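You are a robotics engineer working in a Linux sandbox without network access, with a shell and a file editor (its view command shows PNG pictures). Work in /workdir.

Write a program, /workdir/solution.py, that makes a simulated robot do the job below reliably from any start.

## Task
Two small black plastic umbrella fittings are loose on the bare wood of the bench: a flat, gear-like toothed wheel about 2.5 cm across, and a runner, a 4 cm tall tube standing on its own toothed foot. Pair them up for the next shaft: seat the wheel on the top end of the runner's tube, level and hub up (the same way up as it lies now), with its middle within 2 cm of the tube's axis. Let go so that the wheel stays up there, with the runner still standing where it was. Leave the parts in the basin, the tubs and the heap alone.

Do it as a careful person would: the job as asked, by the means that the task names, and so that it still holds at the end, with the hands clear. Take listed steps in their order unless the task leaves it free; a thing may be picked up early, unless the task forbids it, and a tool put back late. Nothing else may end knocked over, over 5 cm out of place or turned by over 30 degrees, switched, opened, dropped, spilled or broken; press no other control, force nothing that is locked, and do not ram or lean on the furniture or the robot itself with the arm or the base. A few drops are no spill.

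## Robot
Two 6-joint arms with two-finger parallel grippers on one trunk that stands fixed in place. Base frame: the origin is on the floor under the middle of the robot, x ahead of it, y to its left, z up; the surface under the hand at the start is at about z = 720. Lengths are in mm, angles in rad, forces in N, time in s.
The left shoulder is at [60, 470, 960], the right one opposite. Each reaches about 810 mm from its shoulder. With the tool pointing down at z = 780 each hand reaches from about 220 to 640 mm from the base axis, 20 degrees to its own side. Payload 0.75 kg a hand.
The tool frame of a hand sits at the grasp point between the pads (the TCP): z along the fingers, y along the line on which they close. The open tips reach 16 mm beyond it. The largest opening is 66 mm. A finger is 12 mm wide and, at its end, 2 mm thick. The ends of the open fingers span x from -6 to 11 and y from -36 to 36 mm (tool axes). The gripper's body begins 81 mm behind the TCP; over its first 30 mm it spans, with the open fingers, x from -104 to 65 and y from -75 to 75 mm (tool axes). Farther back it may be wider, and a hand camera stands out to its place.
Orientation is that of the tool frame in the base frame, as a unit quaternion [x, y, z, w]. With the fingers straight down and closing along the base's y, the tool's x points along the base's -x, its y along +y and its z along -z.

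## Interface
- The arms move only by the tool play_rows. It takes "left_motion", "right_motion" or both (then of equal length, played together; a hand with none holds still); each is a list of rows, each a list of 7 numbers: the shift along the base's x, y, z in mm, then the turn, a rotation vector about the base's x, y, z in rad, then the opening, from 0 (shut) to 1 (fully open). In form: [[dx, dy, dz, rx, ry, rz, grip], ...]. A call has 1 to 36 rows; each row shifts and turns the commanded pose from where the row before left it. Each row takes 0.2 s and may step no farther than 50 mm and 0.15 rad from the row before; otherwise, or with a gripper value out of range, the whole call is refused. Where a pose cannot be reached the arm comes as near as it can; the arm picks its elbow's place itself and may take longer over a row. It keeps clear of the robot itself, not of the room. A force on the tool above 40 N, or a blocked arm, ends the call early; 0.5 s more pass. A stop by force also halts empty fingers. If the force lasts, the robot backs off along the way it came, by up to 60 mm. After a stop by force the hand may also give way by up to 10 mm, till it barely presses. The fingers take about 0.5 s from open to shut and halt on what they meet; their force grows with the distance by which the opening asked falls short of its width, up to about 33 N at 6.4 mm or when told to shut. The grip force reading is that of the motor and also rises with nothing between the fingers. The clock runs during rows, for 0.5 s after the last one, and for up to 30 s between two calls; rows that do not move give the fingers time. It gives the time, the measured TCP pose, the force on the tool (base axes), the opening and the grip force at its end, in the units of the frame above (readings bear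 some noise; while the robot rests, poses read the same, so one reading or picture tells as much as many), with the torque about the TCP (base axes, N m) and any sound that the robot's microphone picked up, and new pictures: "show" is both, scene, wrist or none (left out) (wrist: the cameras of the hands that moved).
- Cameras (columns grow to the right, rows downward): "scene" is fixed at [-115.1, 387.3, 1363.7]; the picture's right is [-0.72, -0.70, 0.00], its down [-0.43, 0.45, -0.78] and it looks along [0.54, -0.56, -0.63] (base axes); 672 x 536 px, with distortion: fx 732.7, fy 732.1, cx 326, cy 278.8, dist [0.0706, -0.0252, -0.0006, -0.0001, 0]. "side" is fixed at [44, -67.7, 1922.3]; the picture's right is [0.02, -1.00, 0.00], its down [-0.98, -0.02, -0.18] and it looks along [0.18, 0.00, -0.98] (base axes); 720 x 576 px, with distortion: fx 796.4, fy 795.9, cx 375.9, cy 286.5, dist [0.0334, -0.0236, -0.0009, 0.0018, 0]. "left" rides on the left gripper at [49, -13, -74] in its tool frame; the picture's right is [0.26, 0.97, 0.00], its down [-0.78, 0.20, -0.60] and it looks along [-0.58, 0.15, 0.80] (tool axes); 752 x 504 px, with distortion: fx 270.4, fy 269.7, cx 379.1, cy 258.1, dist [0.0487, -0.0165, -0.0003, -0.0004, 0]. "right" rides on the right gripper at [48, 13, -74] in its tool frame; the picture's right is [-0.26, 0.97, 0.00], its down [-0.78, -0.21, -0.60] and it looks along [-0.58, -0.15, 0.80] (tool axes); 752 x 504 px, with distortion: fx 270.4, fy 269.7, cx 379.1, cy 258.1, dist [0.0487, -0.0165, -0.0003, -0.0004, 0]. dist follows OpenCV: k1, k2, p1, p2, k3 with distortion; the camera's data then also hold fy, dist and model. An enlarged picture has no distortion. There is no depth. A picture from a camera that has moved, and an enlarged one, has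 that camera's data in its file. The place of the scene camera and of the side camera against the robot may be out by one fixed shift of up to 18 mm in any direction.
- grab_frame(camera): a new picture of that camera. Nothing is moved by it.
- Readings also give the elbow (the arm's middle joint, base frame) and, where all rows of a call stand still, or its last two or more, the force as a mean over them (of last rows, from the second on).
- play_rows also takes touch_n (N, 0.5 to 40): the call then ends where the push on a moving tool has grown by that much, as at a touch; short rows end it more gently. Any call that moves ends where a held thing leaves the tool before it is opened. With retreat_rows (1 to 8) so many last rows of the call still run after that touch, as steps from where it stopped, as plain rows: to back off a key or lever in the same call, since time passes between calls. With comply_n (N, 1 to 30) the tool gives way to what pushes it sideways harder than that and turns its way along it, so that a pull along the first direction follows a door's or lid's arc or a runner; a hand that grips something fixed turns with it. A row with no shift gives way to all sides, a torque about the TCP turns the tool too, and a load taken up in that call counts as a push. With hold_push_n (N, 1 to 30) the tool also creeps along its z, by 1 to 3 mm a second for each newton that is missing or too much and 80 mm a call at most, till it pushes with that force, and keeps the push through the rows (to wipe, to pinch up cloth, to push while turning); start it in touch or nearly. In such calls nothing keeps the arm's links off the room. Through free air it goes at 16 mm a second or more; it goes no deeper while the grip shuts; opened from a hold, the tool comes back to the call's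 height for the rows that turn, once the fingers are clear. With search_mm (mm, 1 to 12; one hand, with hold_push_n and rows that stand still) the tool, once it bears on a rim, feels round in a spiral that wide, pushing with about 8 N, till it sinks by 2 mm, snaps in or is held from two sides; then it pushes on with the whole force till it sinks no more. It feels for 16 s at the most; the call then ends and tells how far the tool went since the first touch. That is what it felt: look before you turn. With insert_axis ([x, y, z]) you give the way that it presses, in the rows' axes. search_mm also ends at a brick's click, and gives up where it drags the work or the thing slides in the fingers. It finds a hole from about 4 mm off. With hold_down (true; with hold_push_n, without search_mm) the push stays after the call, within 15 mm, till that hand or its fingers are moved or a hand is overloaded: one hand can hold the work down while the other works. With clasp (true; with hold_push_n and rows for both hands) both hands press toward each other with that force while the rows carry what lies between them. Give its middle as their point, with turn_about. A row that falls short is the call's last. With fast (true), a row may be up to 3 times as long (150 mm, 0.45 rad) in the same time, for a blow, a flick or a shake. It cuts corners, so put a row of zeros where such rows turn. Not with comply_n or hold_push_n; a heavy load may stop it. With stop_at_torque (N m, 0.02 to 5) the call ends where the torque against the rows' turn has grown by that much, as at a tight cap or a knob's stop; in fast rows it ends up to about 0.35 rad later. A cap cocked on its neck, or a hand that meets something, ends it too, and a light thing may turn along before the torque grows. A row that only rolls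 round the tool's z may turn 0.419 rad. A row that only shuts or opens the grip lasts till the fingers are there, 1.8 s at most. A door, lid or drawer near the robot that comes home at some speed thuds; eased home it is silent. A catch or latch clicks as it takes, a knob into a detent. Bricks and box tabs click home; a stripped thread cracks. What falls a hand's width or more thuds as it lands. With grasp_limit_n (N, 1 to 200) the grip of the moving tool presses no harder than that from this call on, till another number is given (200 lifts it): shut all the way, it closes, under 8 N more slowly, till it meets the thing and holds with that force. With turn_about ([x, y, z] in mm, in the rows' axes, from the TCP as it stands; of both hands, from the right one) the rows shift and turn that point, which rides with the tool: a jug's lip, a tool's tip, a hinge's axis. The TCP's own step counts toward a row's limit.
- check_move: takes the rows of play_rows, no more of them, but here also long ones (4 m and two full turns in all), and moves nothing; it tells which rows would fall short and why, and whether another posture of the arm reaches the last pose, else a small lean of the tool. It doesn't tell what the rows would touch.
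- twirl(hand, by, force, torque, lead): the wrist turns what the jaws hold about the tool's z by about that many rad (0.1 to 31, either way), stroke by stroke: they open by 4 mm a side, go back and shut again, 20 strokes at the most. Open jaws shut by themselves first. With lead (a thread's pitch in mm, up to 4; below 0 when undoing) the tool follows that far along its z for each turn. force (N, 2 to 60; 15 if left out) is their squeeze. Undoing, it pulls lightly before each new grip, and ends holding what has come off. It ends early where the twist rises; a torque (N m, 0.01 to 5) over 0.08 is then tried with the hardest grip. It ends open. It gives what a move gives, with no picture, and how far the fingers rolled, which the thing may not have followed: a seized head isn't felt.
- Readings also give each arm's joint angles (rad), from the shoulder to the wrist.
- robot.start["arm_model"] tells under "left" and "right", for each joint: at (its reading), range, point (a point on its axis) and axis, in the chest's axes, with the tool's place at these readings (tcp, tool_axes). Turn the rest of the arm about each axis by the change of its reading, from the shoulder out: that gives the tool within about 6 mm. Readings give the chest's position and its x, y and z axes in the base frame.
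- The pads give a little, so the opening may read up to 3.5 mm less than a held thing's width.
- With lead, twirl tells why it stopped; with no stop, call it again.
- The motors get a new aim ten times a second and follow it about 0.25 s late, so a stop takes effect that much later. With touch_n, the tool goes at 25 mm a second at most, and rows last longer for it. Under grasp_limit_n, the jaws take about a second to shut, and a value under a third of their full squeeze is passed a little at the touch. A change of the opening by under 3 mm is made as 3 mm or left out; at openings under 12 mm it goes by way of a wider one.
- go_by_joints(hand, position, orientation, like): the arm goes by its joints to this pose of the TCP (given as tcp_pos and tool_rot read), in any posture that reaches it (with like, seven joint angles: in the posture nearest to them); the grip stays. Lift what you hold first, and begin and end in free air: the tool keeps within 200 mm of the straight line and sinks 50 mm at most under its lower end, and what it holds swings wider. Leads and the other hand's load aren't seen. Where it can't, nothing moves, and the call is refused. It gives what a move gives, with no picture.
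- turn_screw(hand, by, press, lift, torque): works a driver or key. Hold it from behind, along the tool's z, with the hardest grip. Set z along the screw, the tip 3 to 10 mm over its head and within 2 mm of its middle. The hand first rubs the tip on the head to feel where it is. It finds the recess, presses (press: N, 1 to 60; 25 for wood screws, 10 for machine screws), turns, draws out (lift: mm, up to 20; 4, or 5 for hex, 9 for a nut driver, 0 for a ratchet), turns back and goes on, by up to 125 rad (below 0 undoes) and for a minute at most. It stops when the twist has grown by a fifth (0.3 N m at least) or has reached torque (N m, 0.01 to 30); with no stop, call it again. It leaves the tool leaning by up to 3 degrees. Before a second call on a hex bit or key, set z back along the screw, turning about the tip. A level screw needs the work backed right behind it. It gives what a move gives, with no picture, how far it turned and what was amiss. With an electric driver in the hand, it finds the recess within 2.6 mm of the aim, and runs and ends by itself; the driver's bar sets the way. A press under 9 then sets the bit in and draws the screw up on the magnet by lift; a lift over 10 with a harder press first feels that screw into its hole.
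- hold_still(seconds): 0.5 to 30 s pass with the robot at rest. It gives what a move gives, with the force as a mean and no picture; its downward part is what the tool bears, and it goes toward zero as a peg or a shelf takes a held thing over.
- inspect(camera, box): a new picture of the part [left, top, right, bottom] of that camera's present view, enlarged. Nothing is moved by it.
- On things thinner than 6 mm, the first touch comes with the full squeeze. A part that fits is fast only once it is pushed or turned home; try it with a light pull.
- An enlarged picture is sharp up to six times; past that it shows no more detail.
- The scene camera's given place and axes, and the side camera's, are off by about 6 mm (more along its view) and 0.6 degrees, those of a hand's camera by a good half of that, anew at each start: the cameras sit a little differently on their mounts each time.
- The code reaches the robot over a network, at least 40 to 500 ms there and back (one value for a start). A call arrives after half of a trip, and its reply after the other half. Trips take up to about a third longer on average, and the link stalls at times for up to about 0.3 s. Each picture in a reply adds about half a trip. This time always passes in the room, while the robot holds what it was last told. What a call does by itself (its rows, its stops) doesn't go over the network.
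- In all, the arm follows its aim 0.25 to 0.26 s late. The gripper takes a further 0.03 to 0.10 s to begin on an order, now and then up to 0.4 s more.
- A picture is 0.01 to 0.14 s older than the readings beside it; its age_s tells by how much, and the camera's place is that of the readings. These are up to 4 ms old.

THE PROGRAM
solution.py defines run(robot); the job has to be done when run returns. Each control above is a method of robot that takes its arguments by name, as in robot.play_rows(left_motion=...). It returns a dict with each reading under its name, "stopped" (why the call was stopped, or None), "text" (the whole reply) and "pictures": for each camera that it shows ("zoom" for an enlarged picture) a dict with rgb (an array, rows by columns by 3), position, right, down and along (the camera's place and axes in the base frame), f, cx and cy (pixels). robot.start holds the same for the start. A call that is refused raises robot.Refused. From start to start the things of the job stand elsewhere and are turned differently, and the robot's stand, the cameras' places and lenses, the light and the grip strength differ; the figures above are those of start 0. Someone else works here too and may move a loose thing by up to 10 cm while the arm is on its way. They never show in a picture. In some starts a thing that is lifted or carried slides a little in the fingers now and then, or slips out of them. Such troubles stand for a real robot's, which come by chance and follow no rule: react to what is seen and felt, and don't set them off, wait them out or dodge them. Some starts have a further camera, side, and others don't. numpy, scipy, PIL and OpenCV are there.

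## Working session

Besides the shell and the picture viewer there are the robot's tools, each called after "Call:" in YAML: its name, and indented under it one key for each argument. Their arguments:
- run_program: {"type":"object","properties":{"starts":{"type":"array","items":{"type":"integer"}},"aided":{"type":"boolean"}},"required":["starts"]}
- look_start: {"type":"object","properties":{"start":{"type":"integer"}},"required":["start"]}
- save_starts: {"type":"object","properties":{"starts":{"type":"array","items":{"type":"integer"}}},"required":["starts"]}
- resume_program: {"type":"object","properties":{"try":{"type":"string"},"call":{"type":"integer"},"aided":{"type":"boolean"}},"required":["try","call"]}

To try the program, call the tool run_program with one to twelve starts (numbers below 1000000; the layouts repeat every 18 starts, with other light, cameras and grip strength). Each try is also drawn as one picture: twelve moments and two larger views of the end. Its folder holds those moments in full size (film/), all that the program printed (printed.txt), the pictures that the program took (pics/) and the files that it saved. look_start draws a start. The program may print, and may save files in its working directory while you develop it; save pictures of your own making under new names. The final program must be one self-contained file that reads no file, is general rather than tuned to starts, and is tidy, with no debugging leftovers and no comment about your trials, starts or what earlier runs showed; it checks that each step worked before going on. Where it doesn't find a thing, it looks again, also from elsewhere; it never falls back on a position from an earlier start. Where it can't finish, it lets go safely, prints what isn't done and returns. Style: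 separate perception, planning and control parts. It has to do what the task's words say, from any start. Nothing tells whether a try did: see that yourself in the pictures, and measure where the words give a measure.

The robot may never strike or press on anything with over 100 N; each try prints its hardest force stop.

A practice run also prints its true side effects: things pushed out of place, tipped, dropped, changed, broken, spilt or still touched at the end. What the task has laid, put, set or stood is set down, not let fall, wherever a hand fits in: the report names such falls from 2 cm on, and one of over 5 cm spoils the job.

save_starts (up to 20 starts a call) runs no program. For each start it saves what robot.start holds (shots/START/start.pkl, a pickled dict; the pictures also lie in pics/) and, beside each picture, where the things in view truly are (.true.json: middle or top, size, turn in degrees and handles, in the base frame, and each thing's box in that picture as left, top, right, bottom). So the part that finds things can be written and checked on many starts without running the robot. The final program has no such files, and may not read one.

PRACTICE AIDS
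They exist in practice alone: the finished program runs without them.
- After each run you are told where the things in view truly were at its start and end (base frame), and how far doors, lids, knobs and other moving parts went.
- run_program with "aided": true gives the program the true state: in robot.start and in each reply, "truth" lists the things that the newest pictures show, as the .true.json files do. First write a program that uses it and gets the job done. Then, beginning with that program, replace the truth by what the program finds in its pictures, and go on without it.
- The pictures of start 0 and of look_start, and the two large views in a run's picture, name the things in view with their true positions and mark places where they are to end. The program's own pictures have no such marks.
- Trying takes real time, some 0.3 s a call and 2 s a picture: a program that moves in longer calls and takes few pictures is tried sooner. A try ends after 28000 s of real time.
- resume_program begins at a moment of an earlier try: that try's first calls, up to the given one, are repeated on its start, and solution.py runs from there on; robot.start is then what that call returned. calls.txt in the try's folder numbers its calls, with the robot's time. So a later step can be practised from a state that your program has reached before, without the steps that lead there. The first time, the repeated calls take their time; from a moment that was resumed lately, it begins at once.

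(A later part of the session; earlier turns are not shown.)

```bash
cd /workdir && cat src/b_perception.py
```

```text
# ---------------------------------------------------------------------------
# Perception: cameras, models of the things, and fitting one to the other
# ---------------------------------------------------------------------------

FAIR_FIT, GOOD_FIT, SURE_FIT = 0.33, 0.40, 0.45
WIDE_SPREADS = (1.5, 0.8, 0.8, 0.5, 0.3, 0.2, 0.12)


class View:
    """A picture with the camera that took it."""

    def __init__(self, rgb, pose, focal, centre, radial=(0.0, 0.0)):
        self.rgb, self.pose = rgb, pose
        self.focal, self.centre, self.radial = np.array(focal, float), np.array(centre, float), radial
        self.size = np.array(rgb.shape[1::-1])
        self.hidden = np.zeros(rgb.shape[:2], np.uint8)
        self._gradients = {}

    @classmethod
    def of(cls, picture):
        axes = np.array([picture[name] for name in ("right", "down", "along")], float).T
        pose = Pose(picture["position"], Rotation.from_matrix(axes).as_matrix())
        focal = (picture["f"], picture.get("fy", picture["f"]))
        radial = (0.0, 0.0) if picture.get("dist") is None else tuple(picture["dist"][:2])
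        return cls(picture["rgb"], pose, focal, (picture["cx"], picture["cy"]), radial)

    def reduced(self, factor):
        resize = dict(dsize=None, fx=factor, fy=factor, interpolation=cv2.INTER_AREA)
        view = View(cv2.resize(self.rgb, **resize), self.pose, self.focal * factor,
                    (self.centre + 0.5) * factor - 0.5, self.radial)
        view.hidden = cv2.resize(self.hidden, **resize)
        return view

    def depth(self, points):
        return (np.asarray(points) - self.pose.position) @ self.pose.axis

    def scale(self, point):
        """Pixels per mm at a point."""
        return self.focal[0] / max(self.depth(point), 20.0)

    def _stretch(self, xy):
        r2 = np.minimum((xy ** 2).sum(-1, keepdims=True), 3.0)
        return 1 + self.radial[0] * r2 + self.radial[1] * r2 ** 2

    def project(self, points):
        local = (np.asarray(points) - self.pose.position) @ self.pose.rotation
        xy = local[..., :2] / np.maximum(local[..., 2:], 5.0)
        return self.centre + self.focal * xy * self._stretch(xy)

    def ray(self, pixel):
        xy = seen = (np.asarray(pixel, float) - self.centre) / self.focal
        for _ in range(6):
            xy = seen / self._stretch(xy)
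        return unit(self.pose.rotation @ np.append(xy, 1.0))

    def slide_to_level(self, point, z):
        """The point at height z that looks the same from here as the given one."""
        ray = point - self.pose.position
        return self.pose.position + ray * (z - self.pose.position[2]) / min(ray[2], -1.0)

    def sample(self, image, pixels):
        """An image's values at a 2-D array of pixels; zero outside it."""
        pixels = pixels.astype(np.float32)
        return cv2.remap(image, pixels[..., 0], pixels[..., 1], cv2.INTER_LINEAR)

    def shows(self, points):
        """Which points are inside the picture and not behind something known."""
        pixels = self.project(points)
        inside = np.all((pixels > 2) & (pixels < self.size - 3), axis=-1)
        column, row = np.moveaxis(np.clip(pixels, 0, self.size - 1).astype(int), -1, 0)
        return inside & (self.hidden[row, column] == 0)

    def silhouette(self, solids):
        """How much of each pixel the convex solids (given by their corners) cover."""
        mask = np.zeros(self.rgb.shape[:2], np.uint8)
        for corners in solids:
            hull = cv2.convexHull(np.round(self.project(corners) * 16).astype(np.int32))
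            cv2.fillConvexPoly(mask, hull, 255, cv2.LINE_AA, 4)
        return mask

    def hide(self, solids):
        """Mark what the solids cover, with a small margin, as not to be looked at."""
        size = 2 * int(np.ceil(0.6 * self.scale(solids[0][0]))) + 1
        self.hidden |= cv2.dilate(self.silhouette(solids), np.ones((size, size), np.uint8))

    def woodness(self):
        """High on the bright, warm wood and low on black plastic, even where that gleams."""
        red, blue = self.rgb[..., 0].astype(np.float32), self.rgb[..., 2].astype(np.float32)
        return np.maximum(red - blue, 0.0) + 0.25 * red

    def edge_strength(self, pixels, normals, offsets, blur):
        """The contrast across each normal, at the given offsets along it."""
        if blur not in self._gradients:
            tone = np.log(cv2.GaussianBlur(self.rgb[..., ::2].astype(np.float32), (0, 0), blur) + 20.0)
            slopes = [cv2.Sobel(tone, cv2.CV_32F, 1, 0), cv2.Sobel(tone, cv2.CV_32F, 0, 1)]
            self._gradients[blur] = np.dstack(slopes) * blur / 8
        slope = self.sample(self._gradients[blur], pixels[:, None] + normals[:, None] * offsets[:, None])
        nx, ny = normals[:, None, :1], normals[:, None, 1:]
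        across = np.linalg.norm(slope[..., :2] * nx + slope[..., 2:] * ny, axis=-1)
        along = np.linalg.norm(slope[..., :2] * ny - slope[..., 2:] * nx, axis=-1)
        return np.maximum(across - along - 0.005, 0.0)


class Fitting:
    """A bored body of revolution with eight grooved teeth; its origin is under its middle.

    body and tooth are profiles of (radius, height), from the bottom up.
    """

    PITCH = np.pi / 4
    SIGHT_STEPS = np.r_[0.4:6.0:0.4, 6.0:46.0:1.0]

    def __init__(self, name, bore, slot, body, tooth):
        self.name, self.bore, self.slot = name, bore, slot
        self.body, self.tooth = np.array(body, float), np.array(tooth, float)
        self.height, self.radius = self.body[-1, 1], self.tooth[:, 0].max()
        self.middle = UP * self.height / 2
        angles = full_circle(56)
        rims = [(ring(r, z, angles), ring(1.0, 0.0, angles + np.pi / 2))
                for r, z in (*self.body, (bore, 0.0), (bore, self.height))]
        points, directions = self._tooth_edges()
        spins = [turn(UP * angle) for angle in full_circle(8)]
        self._fixed_edges = stacked(rims + [(points @ spin.T, directions @ spin.T) for spin in spins])

    def _tooth_edges(self):
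        samples = []
        for r, z in self.tooth[1:]:
            flank = np.arcsin(self.slot / 2 / r)
            angles = flank + (self.PITCH - 2 * flank) * np.linspace(0.08, 0.92, 7)
            samples.append((ring(r, z, angles), ring(1.0, 0.0, angles + np.pi / 2)))
        for y in (-self.slot / 2, self.slot / 2):
            corners = np.array([(np.sqrt(r * r - y * y), y, z) for r, z in self.tooth])
            for k in range(len(corners) - 1):
                samples.append(line_samples(corners[k], corners[k + 1], 5 if k in (0, len(corners) - 2) else 2))
        return stacked(samples)

    def _contour_edges(self, eye):
        """The lines along which the round body turns away from the eye."""
        samples = []
        for (r0, z0), (r1, z1) in zip(self.body, self.body[1:]):
            cosine = (r0 + (r1 - r0) / (z1 - z0) * (eye[2] - z0)) / (np.hypot(eye[0], eye[1]) + 1e-6)
            if abs(cosine) < 1:
                angles = np.arctan2(eye[1], eye[0]) + np.array([-1, 1]) * np.arccos(cosine)
                for start, end in zip(ring(r0, z0, angles), ring(r1, z1, angles)):
                    samples.append(line_samples(start, end, int(np.ceil(1.2 * (z1 - z0)))))
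        return samples

    def _contains(self, points, margin=0.15):
        x, y, z = np.moveaxis(points, -1, 0)
        r = np.hypot(x, y)
        off_slot = r * np.abs(np.sin((np.arctan2(y, x) + self.PITCH / 2) % self.PITCH - self.PITCH / 2))
        body = np.interp(z, self.body[:, 1], self.body[:, 0])
        tooth = np.minimum(*(np.interp(z + dz, self.tooth[:, 1], self.tooth[:, 0], left=0, right=0)
                             for dz in (-margin, margin)))
        reach = np.where(off_slot > self.slot / 2 + margin, np.maximum(body, tooth), body)
        return (z > margin) & (z < self.height - margin) & (r > self.bore + margin) & (r < reach - margin)

    def edges(self, eye):
        """Points on the edges that can be seen from the eye, and the edges' directions."""
        points, directions = stacked([self._fixed_edges] + self._contour_edges(eye))
        sight_lines = points[:, None] + unit(eye - points)[:, None] * self.SIGHT_STEPS[:, None]
        seen = ~self._contains(sight_lines).any(axis=1)
        return points[seen], directions[seen]

    def solids(self, pose):
        angles = full_circle(20)
        pieces = [*zip(self.body, self.body[1:]), ((0.96 * self.radius, self.tooth[0, 1]),
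                                                   (0.96 * self.radius, self.tooth[-2, 1]))]
        return [pose.apply(np.vstack([ring(*lower, angles), ring(*upper, angles)])) for lower, upper in pieces]

    def footprint(self, pose):
        """The point under its middle, as low as its lowest point."""
        return np.r_[pose.apply(self.middle)[:2], np.vstack(self.solids(pose))[:, 2].min()]

    def resting(self, rotation):
        """Its pose when it lies on the origin, so rotated."""
        return Pose(-self.footprint(Pose((0, 0, 0), rotation)), rotation)


WHEEL = Fitting(
    "wheel", bore=4.58, slot=3.08,
    body=[(7.09, 0.0), (7.09, 12.9)],
    tooth=[(7.09, 0.65), (11.9, 0.66), (11.9, 2.42), (7.5, 2.43),
           (7.5, 4.65), (11.9, 4.66), (11.9, 7.86), (7.09, 8.3)])
RUNNER = Fitting(
    "runner", bore=4.53, slot=3.04,
    body=[(7.02, 0.0), (7.02, 27.36), (5.53, 30.92), (5.53, 39.35), (7.02, 41.63), (6.68, 43.45)],
    tooth=[(7.02, 0.76), (11.28, 0.77), (11.28, 3.61), (7.3, 3.62),
           (7.3, 5.86), (11.28, 5.87), (11.28, 8.86), (7.02, 9.28)])


class Pair:
    """The wheel seated on the runner, as far as its outline goes."""

    SEAT = Pose(UP * RUNNER.height)
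    middle = UP * (RUNNER.height + WHEEL.height) / 2

    def solids(self, pose):
        return RUNNER.solids(pose) + WHEEL.solids(pose @ self.SEAT)


PAIR = Pair()


class Fingers:
    """The two wedge-shaped fingers at some opening, in the tool's frame."""

    middle = np.array([3.1, 0.0, 16.0])
    HALF_TIP = 4.8

    def __init__(self, opening):
        self.opening = opening

    def section(self, side, back):
        """A finger's corners this far behind its end: inner rear, inner front, outer front, outer rear."""
        rear = self.middle[0] - self.HALF_TIP - 0.385 * back
        front = self.middle[0] + self.HALF_TIP + 0.194 * back
        inner = side * (self.opening / 2 + 0.111 * back)
        outer = side * (self.opening / 2 + min(1.73 + 0.463 * back, 30.0))
        z = self.middle[2] - back
        return np.array([(rear, inner, z), (front, inner, z), (front, outer, z), (rear, outer, z)])

    def edges(self, eye):
        samples = []
        for side in (-1, 1):
            end, base = self.section(side, 0.0), self.section(side, 18.0)
            samples += [line_samples(a, b, 30) for a, b in ((end[0], end[1]), (end[0], base[0]), (end[2], base[2]))]
        return stacked(samples)

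    def solids(self, pose):
        return [pose.apply(np.vstack([self.section(side, 0.0), self.section(side, 55.0)])) for side in (-1, 1)]


@dataclass
class Fit:
    """A model's pose in a view, and how well its edges lie on the picture's (0 to 1)."""
    pose: Pose
    quality: float


def best_fit(fits):
    return max(fits, key=lambda fit: fit.quality)


def placed_edges(view, model, pose):
    points, directions = model.edges(pose.inverse().apply(view.pose.position))
    shown = view.shows(pose.apply(points))
    return points[shown], directions[shown]


def match_edges(view, points, directions, spread):
    """Look for the picture's edge beside each model point, within about spread mm.

    Gives the points' pixels, the normals there, how many mm along the normal
    the edge lies, and a weight from 0 to 1.
    """
    scale = view.scale(points.mean(axis=0))
    pixels = view.project(points)
    tangents = (view.project(points + 0.2 * directions) - pixels) / (0.2 * scale)
    normals = unit(tangents[:, ::-1] * (1, -1))
    width = max(spread * scale, 1.2)
    offsets = np.linspace(-2.5, 2.5, 21) * width
    strength = view.edge_strength(pixels, normals, offsets, 1.2 if width < 5 else 2.4)
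    votes = strength ** 2 * np.exp(-0.5 * (offsets / width) ** 2)
    shifts = votes @ offsets / (votes.sum(axis=1) + 1e-9)
    peak = np.sqrt(votes.max(axis=1))
    length = np.minimum(np.linalg.norm(tangents, axis=1), 1.0)
    return pixels, normals, shifts / scale, length * peak / (peak + 0.04) / (1 + (shifts / width) ** 2)


def edge_support(view, edges, pose, spread):
    points, directions = edges
    return match_edges(view, pose.apply(points), directions @ pose.rotation.T, spread)[3].mean()


def fit_edges(view, model, guess, lean_doubt, spreads=(0.8, 0.5, 0.3, 0.2, 0.12)):
    """Move a model until its edges lie on the picture's; its axis is held to the guess within lean_doubt."""
    pose = guess
    for spread in spreads:
        points, directions = placed_edges(view, model, pose)
        if len(points) < 60:
            return Fit(guess, 0.0)
        for _ in range(5):
            placed, middle = pose.apply(points), pose.apply(model.middle)
            pixels, normals, shifts, weights = match_edges(view, placed, directions @ pose.rotation.T, spread)
            by_shift = np.stack([((view.project(placed + 0.05 * e) - pixels) * normals).sum(axis=1)
                                 for e in np.eye(3)], axis=1) / (0.05 * view.scale(middle))
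            jacobian = np.c_[by_shift, np.cross(placed - middle, by_shift)]
            weighted = jacobian * weights[:, None] / (4 * spread) ** 2
            normal = weighted.T @ jacobian + np.diag([1e-3] * 3 + [1.0] * 3)
            pull = weighted.T @ shifts
            normal[3:, 3:] += (np.eye(3) - np.outer(pose.axis, pose.axis)) / lean_doubt ** 2
            pull[3:] += np.cross(pose.axis, guess.axis) / lean_doubt ** 2
            step = 1.4 * np.linalg.solve(normal, pull)
            pose = pose.turned(turn(step[3:]), model.middle).shifted(step[:3])
    return Fit(pose, float(weights.mean()))


def best_spin(view, fitting, pose):
    """The pose, turned about its own axis so that the teeth match the picture."""
    def support(option):
        edges = placed_edges(view, fitting, option)
        return edge_support(view, edges, option, 0.4) if len(edges[0]) else 0.0

    spins = np.linspace(0.0, fitting.PITCH, 9, endpoint=False)
    return max((pose @ Pose((0, 0, 0), turn(UP * spin)) for spin in spins), key=support)


def best_shifts(view, model, pose, reach, count):
    """The few poses, shifted across the line of sight by up to reach, that edges support best."""
    edges = placed_edges(view, model, pose)
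    if not len(edges[0]):
        return [pose]
    across, steps = view.pose.rotation[:, :2], np.arange(-reach, reach + 0.1, 1.5)
    options = [pose.shifted(across @ (a, b)) for a in steps for b in steps]
    return sorted(options, key=lambda option: -edge_support(view, edges, option, 0.8))[:count]


def match_outline(view, fitting, guess, reach, depth_factors):
    """Slide a fitting's dark outline over the wood around a guess; the quality is the correlation."""
    middle = guess.apply(fitting.middle)
    small = view.reduced(min(1.0, 2.0 / view.scale(middle)))
    wood, valid = small.woodness(), (small.hidden == 0).astype(np.float32)
    best = Fit(guess, 0.0)
    for factor in depth_factors:
        centre = small.pose.position + (middle - small.pose.position) * factor
        pixel, scale = small.project(centre), small.scale(centre)
        side = 2 * int(45 * scale)
        stencil = View(np.zeros((side, side, 3), np.uint8), small.pose, small.focal,
                       small.centre + side // 2 - pixel, small.radial)
        outline = stencil.silhouette(fitting.solids(guess.shifted(centre - middle)))
        size = 2 * int(np.ceil(4 * scale)) + 1
        window = cv2.dilate(outline, cv2.getStructuringElement(cv2.MORPH_ELLIPSE, (size, size))) > 0
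        window, bright = window.astype(np.float32), 1 - outline.astype(np.float32) / 255
        span = int(reach * scale)
        grid = np.arange(side + 2 * span) - span - side // 2
        patch = pixel + np.stack(np.meshgrid(grid, grid), axis=-1)
        tone, seen = small.sample(wood, patch), small.sample(valid, patch)

        def mean(image, template):
            return cv2.matchTemplate(image * seen, template * window, cv2.TM_CCORR) / area

        area = cv2.matchTemplate(seen, window, cv2.TM_CCORR) + 1e-3
        m_tone, m_bright = mean(tone, 1.0), mean(1.0, bright)
        variance = (mean(tone ** 2, 1.0) - m_tone ** 2 + 25.0) * (mean(1.0, bright ** 2) - m_bright ** 2 + 0.005)
        score = (mean(tone, bright) - m_tone * m_bright) / np.sqrt(np.maximum(variance, 1e-3))
        score *= np.minimum(area / (0.6 * window.sum()), 1.0)
        _, quality, _, corner = cv2.minMaxLoc(score)
        if quality > best.quality:
            ray = small.ray(pixel + np.array(corner) - span)
            found = small.pose.position + ray * small.depth(centre) / (ray @ small.pose.axis)
            best = Fit(guess.shifted(found - middle), quality)
    return best


def find_outline(view, model, guess, reach):
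    """The rough pose of a dark thing on the wood within reach of a guess, or None."""
    rough = match_outline(view, model, guess, reach, (0.8, 0.87, 0.93, 1.0, 1.07, 1.15, 1.25))
    if rough.quality < 0.4:
        return None
    return match_outline(view, model, rough.pose, 4.0, (0.95, 0.975, 1.0, 1.025, 1.05)).pose


def find_fitting(view, fitting, guess, reach, lean_doubt):
    """Fit a fitting that lies on the wood within reach of a guess, at any spin."""
    rough = find_outline(view, fitting, guess, reach)
    if rough is None:
        return Fit(guess, 0.0)
    return fit_edges(view, fitting, best_spin(view, fitting, rough), lean_doubt)


def confirmed(view, fitting, fit, lean_doubt):
    """The fit, or None if it is poor or the other fitting fits the same place better."""
    if fit.quality < FAIR_FIT:
        return None
    rival = fit_edges(view, RUNNER if fitting is WHEEL else WHEEL, fit.pose, lean_doubt, WIDE_SPREADS)
    return fit if fit.quality > rival.quality else None


def identify(view, fitting, guess, reach, lean_doubt):
    return confirmed(view, fitting, find_fitting(view, fitting, guess, reach, lean_doubt), lean_doubt)


def track_fitting(view, fitting, guess):
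    """Fit a fitting that may have slid or tipped a little from a guess, on any background."""
    fit = fit_edges(view, fitting, guess, 0.1)
    if fit.quality < SURE_FIT:
        starts = [best_spin(view, fitting, pose) for pose in best_shifts(view, fitting, guess, 9.0, 6)]
        fit = best_fit([fit] + [fit_edges(view, fitting, start, 0.3, WIDE_SPREADS) for start in starts])
    return fit


def find_fallen_wheel(view, place, reach):
    """Fit a wheel that lies within reach of a place, whichever way up."""
    rotations = [np.eye(3), turn((np.pi, 0.0, 0.0))]
    for tip, count in ((0.5, 7), (np.pi / 2, 14), (np.pi - 0.6, 8)):
        rotations += [turn(axis) for axis in ring(tip, 0.0, full_circle(count))]
    fits = []
    for rotation in rotations:
        rough = match_outline(view, WHEEL, WHEEL.resting(rotation).shifted(place), reach, (1.0,))
        if rough.quality > 0.5:
            fits.append(fit_edges(view, WHEEL, best_spin(view, WHEEL, rough.pose), 0.5, WIDE_SPREADS[:3]))
    fits = [fit_edges(view, WHEEL, best_spin(view, WHEEL, fit.pose), 0.5, WIDE_SPREADS[1:])
            for fit in sorted(fits, key=lambda fit: -fit.quality)[:5]]
    return best_fit([Fit(Pose(place), 0.0)] + [fit for fit in fits if fit.quality > GOOD_FIT])


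def settling(axis):
    """The small rotation that makes a thing lie flat or stand on edge, unless it clearly leans."""
    excess = (lean(axis) + np.pi / 4) % (np.pi / 2) - np.pi / 4
    return turn(unit(np.cross(axis, UP)) * excess) if abs(excess) < 0.17 else np.eye(3)


def is_seated(view, guess, reach, lean_doubt):
    """Whether the wheel rests level and hub up on the runner, which stands within reach of a guess."""
    rough = find_outline(view, PAIR, guess, reach)
    if rough is None:
        return False
    wheel = track_fitting(view, WHEEL, best_spin(view, WHEEL, rough @ PAIR.SEAT))
    view.hide(WHEEL.solids(wheel.pose))
    runner = fit_edges(view, RUNNER, best_spin(view, RUNNER, rough), lean_doubt, WIDE_SPREADS)
    seat = runner.pose @ PAIR.SEAT
    offset = seat.inverse() @ wheel.pose
    aside = np.linalg.norm(np.cross(offset.position, unit(seat.inverse().apply(view.pose.position))))
    return (min(wheel.quality, runner.quality) > FAIR_FIT and lean(offset.axis) < 0.12
            and aside < 6.0 and np.linalg.norm(offset.position) < 35.0)


class BenchMap:
    """A view of the bench, laid flat: 1 on bare wood, less on anything else."""

    CELL = 2.0

    def __init__(self, view, z):
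        xs, ys = (np.arange(low - 40, high + 40, self.CELL) for low, high in WORK_AREA)
        self.points = np.stack(np.meshgrid(xs, ys, [z], indexing="ij"), axis=-1)[:, :, 0]
        self.seen = view.shows(self.points)
        wood = view.sample(view.woodness(), view.project(self.points))
        self.wood = wood / (np.percentile(wood[self.seen], 80) + 1.0) if self.seen.any() else wood

    def _mean(self, image, inner, outer):
        grid = np.arange(-np.ceil(outer / self.CELL), np.ceil(outer / self.CELL) + 1) * self.CELL
        radius = np.hypot(*np.meshgrid(grid, grid))
        kernel = ((radius >= inner) & (radius <= outer)).astype(np.float32)
        return cv2.filter2D(image.astype(np.float32), -1, kernel / kernel.sum(), borderType=cv2.BORDER_CONSTANT)

    def dark_spots(self, count):
        """Places where something black of the fittings' size lies with bare wood around it."""
        around = self._mean(self.wood * self.seen, 16, 28) / np.maximum(self._mean(self.seen, 16, 28), 0.5)
        contrast = np.where(self.seen, np.minimum(around, 1.0) - self._mean(self.wood, 0, 9), 0.0).astype(np.float32)
        peaks = (contrast == cv2.dilate(contrast, np.ones((11, 11), np.uint8))) & (contrast > 0.2) & (around > 0.4)
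        return self.points[peaks][np.argsort(-contrast[peaks])[:count]]

    def bare_places(self, radius):
        """Places with nothing but wood within the radius."""
        return self.points[self._mean((self.wood > 0.5) & self.seen, 0, radius) > 0.998]


def likely_places(view, fitting, depth_factors):
    """Places on the bench where the view seems to show this fitting, the likeliest first."""
    fits = []
    for spot in BenchMap(view, BENCH_Z + 5).dark_spots(14):
        fit = match_outline(view, fitting, Pose((spot[0], spot[1], BENCH_Z)), 12.0, depth_factors)
        if fit.quality > 0.55:
            fits.append(fit)
    places = []
    for fit in sorted(fits, key=lambda fit: -fit.quality):
        place = view.slide_to_level(fit.pose.position, BENCH_Z)
        if all(np.linalg.norm(place - other) > 10 for other in places):
            places.append(place)
    return places


def clutter_around(view, fitting, pose):
    """Offsets from a fitting's footprint to the spots of the bench close by that aren't bare wood."""
    offsets = np.vstack([ring(radius, 0.0, full_circle(72)) for radius in np.arange(15.0, 31.0, 1.5)])
    spots = fitting.footprint(pose) + offsets
    pixels = view.project(spots)[None]
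    wood = view.sample(cv2.blur(view.woodness(), (3, 3)), pixels)[0]
    own = view.sample(cv2.dilate(view.silhouette(fitting.solids(pose)), np.ones((9, 9), np.uint8)), pixels)[0]
    return offsets[view.shows(spots) & (own == 0) & (wood < 0.45 * np.percentile(wood, 70))] + UP * 2.0


@dataclass
class Bench:
    """What was last seen: the wheel's pose, the runner's place, and spots near the wheel that aren't bare."""
    wheel: Pose = None
    runner: np.ndarray = None
    clutter: np.ndarray = None
```

```bash
cd /workdir && cat src/b2_cameras.py src/c_planning.py
```

```text
class Camera:
    """A fixed camera."""

    DEPTH_FACTORS = (1.0,)
    LEAN_DOUBT = 0.01
    PLACE_DOUBT = 30.0

    def __init__(self, robot, name):
        self.robot, self.name = robot, name
        self.whole = View.of(robot.start["pictures"][name])

    def _view(self, picture):
        return View.of(picture)

    def _grounded(self, view, fitting, pose):
        """The pose of a seen fitting, given that it rests on the bench."""
        rest = fitting.resting(settling(pose.axis) @ pose.rotation)
        middle = view.slide_to_level(pose.apply(fitting.middle), BENCH_Z + rest.apply(fitting.middle)[2])
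        return rest.shifted((middle[0], middle[1], BENCH_Z))

    def frame(self):
        return self._view(self.robot.grab_frame(camera=self.name)["pictures"][self.name])

    def close_up(self, solids, margin):
        """An enlarged view of the solids and a margin around them."""
        corners, size = np.vstack(solids), self.whole.size
        pixels = self.whole.project(corners)
        low, high = pixels.min(axis=0), pixels.max(axis=0)
        wanted = high - low + 2.4 * margin * self.whole.scale(corners.mean(axis=0))
        extent = np.floor(size * np.clip((wanted / size).max(), 0.17, 0.99))
        corner = np.clip(np.round((low + high - extent) / 2), 0, size - extent - 1)
        box = [int(value) for value in (*corner, *(corner + extent))]
        return self._view(self.robot.inspect(camera=self.name, box=box)["pictures"]["zoom"])

    def spot_runner(self, bench):
        """Search the whole picture and note where the runner stands; tells whether it was found."""
        for place in likely_places(self.frame(), RUNNER, self.DEPTH_FACTORS)[:4]:
            view = self.close_up(RUNNER.solids(Pose(place)), 22.0)
            fit = identify(view, RUNNER, Pose(place), 15.0, self.LEAN_DOUBT)
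            if fit is not None:
                bench.runner = self._grounded(view, RUNNER, fit.pose).position
                return True
        return False

    def spot_wheel(self, bench):
        """The same for the wheel, which may have fallen any way up, and against the runner."""
        for place in likely_places(self.frame(), WHEEL, self.DEPTH_FACTORS)[:4]:
            view = self.close_up(RUNNER.solids(Pose(place)), 25.0)
            runner = find_fitting(view, RUNNER, Pose(place), 35.0, self.LEAN_DOUBT)
            if runner.quality > GOOD_FIT:
                view.hide(RUNNER.solids(runner.pose))
                bench.runner = self._grounded(view, RUNNER, runner.pose).position
            fit = find_fitting(view, WHEEL, Pose(place), 15.0, self.LEAN_DOUBT)
            if fit.quality < SURE_FIT:
                fit = best_fit([fit, find_fallen_wheel(view, place, 25.0)])
            if confirmed(view, WHEEL, fit, self.LEAN_DOUBT):
                bench.wheel = self._grounded(view, WHEEL, fit.pose)
                bench.clutter = WHEEL.footprint(bench.wheel) + clutter_around(view, WHEEL, fit.pose)
                return True
        return False

    def sees_wheel_seated(self, runner):
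        view = self.close_up(PAIR.solids(runner), self.PLACE_DOUBT)
        return is_seated(view, runner, self.PLACE_DOUBT, self.LEAN_DOUBT)


class HandCamera(Camera):
    """A camera on a hand. It also tells how the hand truly leans, against things that rest on the bench."""

    DEPTH_FACTORS = (0.8, 0.9, 1.0, 1.12, 1.25)
    LEAN_DOUBT = 0.06
    PLACE_DOUBT = 12.0

    def __init__(self, robot, arm):
        super().__init__(robot, arm.side)
        self.arm = arm
        self.mount = arm.reading.inverse() @ self.whole.pose
        self.correction = np.eye(3)
        self.calibrated = False
        self.grip = None

    @property
    def tool(self):
        """The tool's pose, as well as it is known."""
        return Pose(self.arm.reading.position, self.correction @ self.arm.reading.rotation)

    def _view(self, picture):
        view = View.of(picture)
        view.pose = self.tool @ self.mount
        return view

    def _grounded(self, view, fitting, pose):
        """Correct the hand's lean so that a seen fitting rests as it must; gives the fitting's pose then."""
        local = self.mount @ view.pose.inverse() @ pose
        self.correction = settling((self.tool @ local).axis) @ self.correction
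        return self.tool @ local

    def _masked(self, view):
        view.hide(Fingers(self.arm.width).solids(self.tool))
        if self.grip is not None:
            view.hide(WHEEL.solids(self.tool @ self.grip))
        return view

    def _aimed(self, solids, margin):
        self.whole.pose = self.tool @ self.mount
        return super().close_up(solids, margin)

    def frame(self):
        return self._masked(super().frame())

    def close_up(self, solids, margin):
        return self._masked(self._aimed(solids, margin))

    def calibrate(self):
        """Find where the camera truly sits against the empty fingers."""
        fingers = Fingers(self.arm.width)
        tips = [self.tool.apply(fingers.section(side, back)) for side in (-1, 1) for back in (0.0, 18.0)]
        view = self._aimed(tips, 8.0)
        fit = best_fit(fit_edges(view, fingers, guess, 0.01, WIDE_SPREADS)
                       for guess in best_shifts(view, fingers, self.tool, 9.0, 4))
        if fit.quality > FAIR_FIT:
            self.mount, self.calibrated = fit.pose.inverse() @ view.pose, True

    def sight(self, fitting, guess):
        """The pose of a fitting that rests on the bench near a guess, or None."""
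        doubt = self.LEAN_DOUBT
        view = self.close_up(fitting.solids(guess), 10.0)
        fit = fit_edges(view, fitting, guess, doubt, WIDE_SPREADS)
        if fit.quality < SURE_FIT:
            fit = confirmed(view, fitting, best_fit([fit, find_fitting(view, fitting, guess, 10.0, doubt)]), doubt)
        if fit is None:
            view = self.close_up(fitting.solids(guess), 40.0)
            fit = identify(view, fitting, guess, 40.0, doubt)
        return None if fit is None else self._grounded(view, fitting, fit.pose)

    def sight_held(self):
        """Follow the wheel in the fingers; tells whether it is still there."""
        guess = self.tool @ self.grip
        view = self._aimed(WHEEL.solids(guess), 10.0)
        view.hide(Fingers(self.arm.width).solids(self.tool))
        fit = track_fitting(view, WHEEL, guess)
        if fit.quality > FAIR_FIT:
            self.grip = self.tool.inverse() @ fit.pose
        return fit.quality > FAIR_FIT


# ---------------------------------------------------------------------------
# Planning: which hand, how it leans, and the ways between
# ---------------------------------------------------------------------------

APPROACH_OPENING = 36.0
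HOVER_HEIGHT = 70.0
SEAT_HOVER_HEIGHT = 25.0
PLATFORM_FRONT, PLATFORM_TOP = 175.0, 850.0
SEATING_TILTS = np.radians([6, 12, 18, 24, 30, 36, 42])
TILTS = np.r_[np.radians([-40, -30, -15]), SEATING_TILTS, np.radians(50)]
SWIVELS = np.radians(np.arange(-150, 151, 15))
REGRASP_COST = 9.0
ON_EDGE = np.pi / 2
# How far a wheel may be tipped when it is laid down, and what that costs in further grasps. One that
# has fallen hub down is turned back in two steps, standing on its edge in between.
LAYING_TIPS = ((0.0, 0.0), (0.3, 2.0), (-0.3, 2.0), (ON_EDGE, 25.0), (-ON_EDGE, 25.0), (np.pi, 60.0))


@dataclass
class Stance:
    """A pose of one hand's tool, and how awkward it is."""
    side: str
    tool: Pose
    cost: float


class Linkage:
    """The joints of one arm."""

    JOINTS = [0, 1, 3, 4, 5, 6]

    def __init__(self, start, side):
        model = start["arm_model"][side]
        chest = Pose(start["chest position"], np.transpose(start["chest axes"]))
        self.side = side
        self.angles = np.array(model["at"])[self.JOINTS]
        self.points = chest.apply(model["point"])[self.JOINTS]
        self.axes = unit(np.array(model["axis"])[self.JOINTS] @ chest.rotation.T)
        self.tcp = chest.apply(model["tcp"])
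        self.shoulder, elbow, wrist = self.points[[1, 2, 4]]
        self.lengths = np.linalg.norm([elbow - self.shoulder, wrist - elbow, self.tcp - wrist], axis=1)

    def jacobian(self, readings):
        """The tool's shift and turn for each radian of each joint."""
        moved, points, axes = Pose((0, 0, 0)), [], []
        for point, axis, angle in zip(self.points, self.axes, np.array(readings)[self.JOINTS] - self.angles):
            points.append(moved.apply(point))
            axes.append(moved.rotation @ axis)
            moved = moved @ Pose((0, 0, 0)).turned(turn(axis * angle), point)
        return np.c_[np.cross(axes, moved.apply(self.tcp) - points), axes].T

    def bearing(self, point):
        return np.arctan2(point[1] - self.shoulder[1], point[0] - self.shoulder[0])

    def swivel(self, tool):
        """How far the tool's heading is turned from the arm's own direction."""
        heading = np.arctan2(-tool.rotation[0, 1], tool.rotation[1, 1])
        return wrapped(heading - self.bearing(tool.position))

    def strain(self, tool):
        """The cost of a stretched or folded arm and of a straight or twisted wrist."""
        upper, fore, hand = self.lengths
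        wrist = tool.position - hand * tool.axis
        span = np.linalg.norm(wrist - self.shoulder)
        if not 180 < span < 0.96 * (upper + fore):
            return np.inf
        slope, bearing = np.arcsin((wrist - self.shoulder)[2] / span), self.bearing(wrist)
        rise = slope + np.arccos((upper ** 2 + span ** 2 - fore ** 2) / (2 * upper * span))
        elbow = self.shoulder + ring(upper * np.cos(rise), upper * np.sin(rise), [bearing])[0]
        bend = np.arccos(unit(wrist - elbow) @ tool.axis)
        return (shortfall(rise, 0.5, 0.19, 0.12) + shortfall(bend, 0.65, 0.3, 0.15)
                + shortfall(-bend, -1.8, -2.05, 0.15) + (self.swivel(tool) / 1.4) ** 2)


def shortfall(value, wanted, least, scale):
    """A cost that begins where a value falls below what is wanted, and is endless below the least."""
    return np.inf if value < least else (max(wanted - value, 0.0) / scale) ** 2


def tool_rotation(heading, tilt):
    """Fingers down, then tipped forward along the heading so that the camera comes underneath."""
    return turn(UP * heading) @ turn((0, np.pi - tilt, 0))


def nominal_grip(tilt):
    """The wheel's pose in the tool's frame, with its rim between the fingertips and level at this tilt."""
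    rotation = tool_rotation(0.0, tilt).T
    return Pose(Fingers.middle - UP * 5.0 - rotation @ (UP * 4.3), rotation)


def level_tilt(grip):
    """The tilt of the tool at which a held wheel is level and hub up."""
    return float(np.arctan2(-grip.axis[0], -grip.axis[2]))


def grasp(wheel, rotation):
    """The pose of a tool, so rotated, that has the wheel's rim as deep in its fingers as the bench allows."""
    tool = Pose(wheel.apply(UP * 4.3) - rotation @ (Fingers.middle - UP * 5.0), rotation)
    tips = tool.apply(Fingers(0.0).section(1, 0.0))
    return tool.shifted(UP * max(WHEEL.footprint(wheel)[2] - tips[:, 2].min(), 0.0))


def hand_boxes():
    """Boxes in the tool's frame that hold the hand and its camera's line of sight."""
    fingers = Fingers(APPROACH_OPENING)
    solids = [np.vstack([fingers.section(side, back), fingers.section(side, back + 6)])
              for side in (-1, 1) for back in range(0, 66, 6)]
    solids += [(centre - 6, centre + 6) for centre in np.linspace((10, 0, 3), (45, 0, -65), 8)]
    solids += [((-40, -75, -111), (35, 75, -81)), ((-35, -55, -81), (30, 55, -50)), ((33, -30, -95), (64, 30, -74)),
               ((-110, -35, -140), (-35, 35, -98)), ((-45, -45, -200), (45, 45, -111))]
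    return np.array([(np.min(solid, axis=0), np.max(solid, axis=0)) for solid in solids], float)


HAND_BOXES = hand_boxes()
HAND_CORNERS = np.array([corner for box in HAND_BOXES[-5:] for corner in itertools.product(*box.T)])


def hand_distances(tool, points):
    local = tool.inverse().apply(points)[:, None]
    outside = np.maximum(np.maximum(HAND_BOXES[:, 0] - local, local - HAND_BOXES[:, 1]), 0.0)
    return np.linalg.norm(outside, axis=-1).min(axis=1)


def runner_clearance(tool, runner):
    heights, radii = (5.0, 14.0, 22.0, 30.0, 38.0), (11.5, 7.5, 7.5, 7.5, 8.0)
    return (hand_distances(tool, runner + np.outer(heights, UP)) - radii).min()


def platform_clearance(tool):
    """The room between the hand and the platform that the arms stand on."""
    x, _, z = tool.apply(HAND_CORNERS).T
    return np.hypot(np.maximum(x - PLATFORM_FRONT, 0.0), np.maximum(z - PLATFORM_TOP, 0.0)).min()


def backed_off(tool, height):
    """A pose on the way in: straight above at first, and farther up also drawn back, to see well."""
    return tool.shifted(UP * height - tool.axis * (1, 1, 0) * max(height - SEAT_HOVER_HEIGHT, 0.0))


def stance_cost(linkage, tool, hover, runner=None, clutter=()):
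    """The cost of coming down to a pose from a height, past the runner and any points of clutter."""
    cost = max(linkage.strain(tool), linkage.strain(backed_off(tool, hover)))
    if cost == np.inf:
        return cost
    way = [backed_off(tool, height) for height in np.linspace(0.0, hover, 4)]
    cost += shortfall(min(map(platform_clearance, way)), 40.0, 12.0, 10.0)
    cost += shortfall(tool.apply(HAND_CORNERS)[:, 2].min() - BENCH_Z, 30.0, 5.0, 10.0)
    if runner is not None:
        cost += shortfall(min(runner_clearance(pose, runner) for pose in way), 28.0, 2.0, 8.0)
    if len(clutter):
        cost += shortfall(hand_distances(tool, clutter).min(), 8.0, 0.0, 2.0)
    return cost


def stances(linkage, hold, place, hover, runner=None):
    """The workable ways to bring a level frame, which the tool holds at a pose, to a place."""
    swivel = linkage.swivel(Pose(place) @ hold.inverse())
    tools = [Pose(place, turn(UP * (wanted - swivel))) @ hold.inverse() for wanted in SWIVELS]
    options = [Stance(linkage.side, tool, stance_cost(linkage, tool, hover, runner)) for tool in tools]
    return [stance for stance in options if stance.cost < np.inf]


def seating_stances(linkage, grip, runner):
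    """The ways to seat a held wheel. The camera sees best under it with the hand tipped a little."""
    tilt = level_tilt(grip)
    if not 0.0 < tilt < TILTS.max() + 0.05:
        return []
    return [Stance(stance.side, stance.tool, stance.cost + ((tilt - 0.33) / 0.22) ** 2)
            for stance in stances(linkage, grip, runner + UP * RUNNER.height, SEAT_HOVER_HEIGHT)]


def laying_stances(linkage, grip, place, runner):
    """The ways to lay a held wheel on the bench, tipped about the line on which the fingers close."""
    closing = unit(grip.rotation[1] * (1, 1, 0))
    options = []
    for tip, price in LAYING_TIPS:
        wanted = wrapped(level_tilt(grip) - tip)
        tilt = np.clip(wanted, TILTS.min(), TILTS.max())
        if abs(wanted - tilt) > 0.12:
            continue
        hold = grip @ WHEEL.resting(turn(closing * (tip + wanted - tilt))).inverse()
        for stance in stances(linkage, hold, place, HOVER_HEIGHT, runner):
            stance.cost += price + 20.0 * abs(wanted - tilt)
            if abs(tip) == ON_EDGE:
                swing = turn(stance.tool.rotation[:, 1] * (tilt + np.sign(tip) * 0.66))
                stance.cost += stance_cost(linkage, stance.tool.turned(swing, Fingers.middle), HOVER_HEIGHT, runner)
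            options.append(stance)
    return [stance for stance in options if stance.cost < np.inf]


def least_cost(options):
    return min([stance.cost for stance in options] + [100.0])


def cheapest(priced):
    return min(priced, key=lambda pair: pair[0])[1] if priced else None


def plan_way(linkage, start, goal):
    """Poses that lead from one hovering pose to another, high enough to clear the platform."""
    def heading(pose):
        return linkage.bearing(pose.position) + linkage.swivel(pose)

    swing = heading(goal) - heading(start)
    unswung = Pose(goal.position, turn(-UP * swing) @ goal.rotation)
    straight = [start] + start.way_to(unswung, 25.0, 0.06, abs(swing) / 0.09)
    straight = [Pose(pose.position, turn(UP * swing * share) @ pose.rotation)
                for pose, share in zip(straight, np.linspace(0.0, 1.0, len(straight)))]
    room = min(platform_clearance(start), platform_clearance(goal), 25.0) - 2.0
    for floor in min(start.position[2], goal.position[2]) + np.arange(0.0, 120.0, 20.0):
        way = [pose.shifted(UP * max(floor - pose.position[2], 0.0)) for pose in straight]
        if min(map(platform_clearance, way)) >= room:
            break
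    return way + [goal]


def way_cost(linkage, start, goal):
    way = plan_way(linkage, start, goal)
    return 0.02 * len(way) + 0.5 * min(max(map(linkage.strain, way)), 12.0)


def plan_grasp(linkages, bench):
    """The best stance to take the wheel in, counting what it costs to go on with that grip."""
    @functools.lru_cache(maxsize=None)
    def onward_cost(linkage, degrees):
        grip = nominal_grip(np.radians(degrees))
        place = np.array([400.0, 200.0 * SIDES[linkage.side], BENCH_Z])
        return min(least_cost(seating_stances(linkage, grip, bench.runner)),
                   least_cost(laying_stances(linkage, grip, place, None)) + REGRASP_COST)

    priced = []
    for linkage, tilt, swivel in itertools.product(linkages, TILTS, SWIVELS):
        rotation = tool_rotation(linkage.bearing(bench.wheel.position) + swivel, tilt)
        if abs(rotation[:, 1] @ bench.wheel.axis) < 0.14:
            tool = grasp(bench.wheel, rotation)
            cost = stance_cost(linkage, tool, HOVER_HEIGHT, bench.runner, bench.clutter)
            if cost < np.inf:
                degrees = round(np.degrees(level_tilt(tool.inverse() @ bench.wheel)))
                priced.append((cost + onward_cost(linkage, degrees), Stance(linkage.side, tool, cost)))
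    return cheapest(priced)


def plan_seating(linkage, grip, runner, start):
    """The best stance to seat the held wheel in, coming from a start pose."""
    return cheapest([(stance.cost + way_cost(linkage, start, backed_off(stance.tool, SEAT_HOVER_HEIGHT)), stance)
                     for stance in seating_stances(linkage, grip, runner)])


def plan_laying(linkage, grip, linkages, runner, places, start):
    """The best stance to lay the held wheel on one of the places, from where some hand can seat it."""
    seater, seating_grip = min(itertools.product(linkages, map(nominal_grip, SEATING_TILTS)),
                               key=lambda pair: least_cost(seating_stances(*pair, runner)))
    priced = []
    for place in places:
        onward = least_cost(stances(seater, seating_grip, place, HOVER_HEIGHT, runner))
        priced += [(stance.cost + onward, stance) for stance in laying_stances(linkage, grip, place, runner)]
    return cheapest([(cost + way_cost(linkage, start, backed_off(stance.tool, HOVER_HEIGHT)), stance)
                     for cost, stance in sorted(priced, key=lambda pair: pair[0])[:20]])
```

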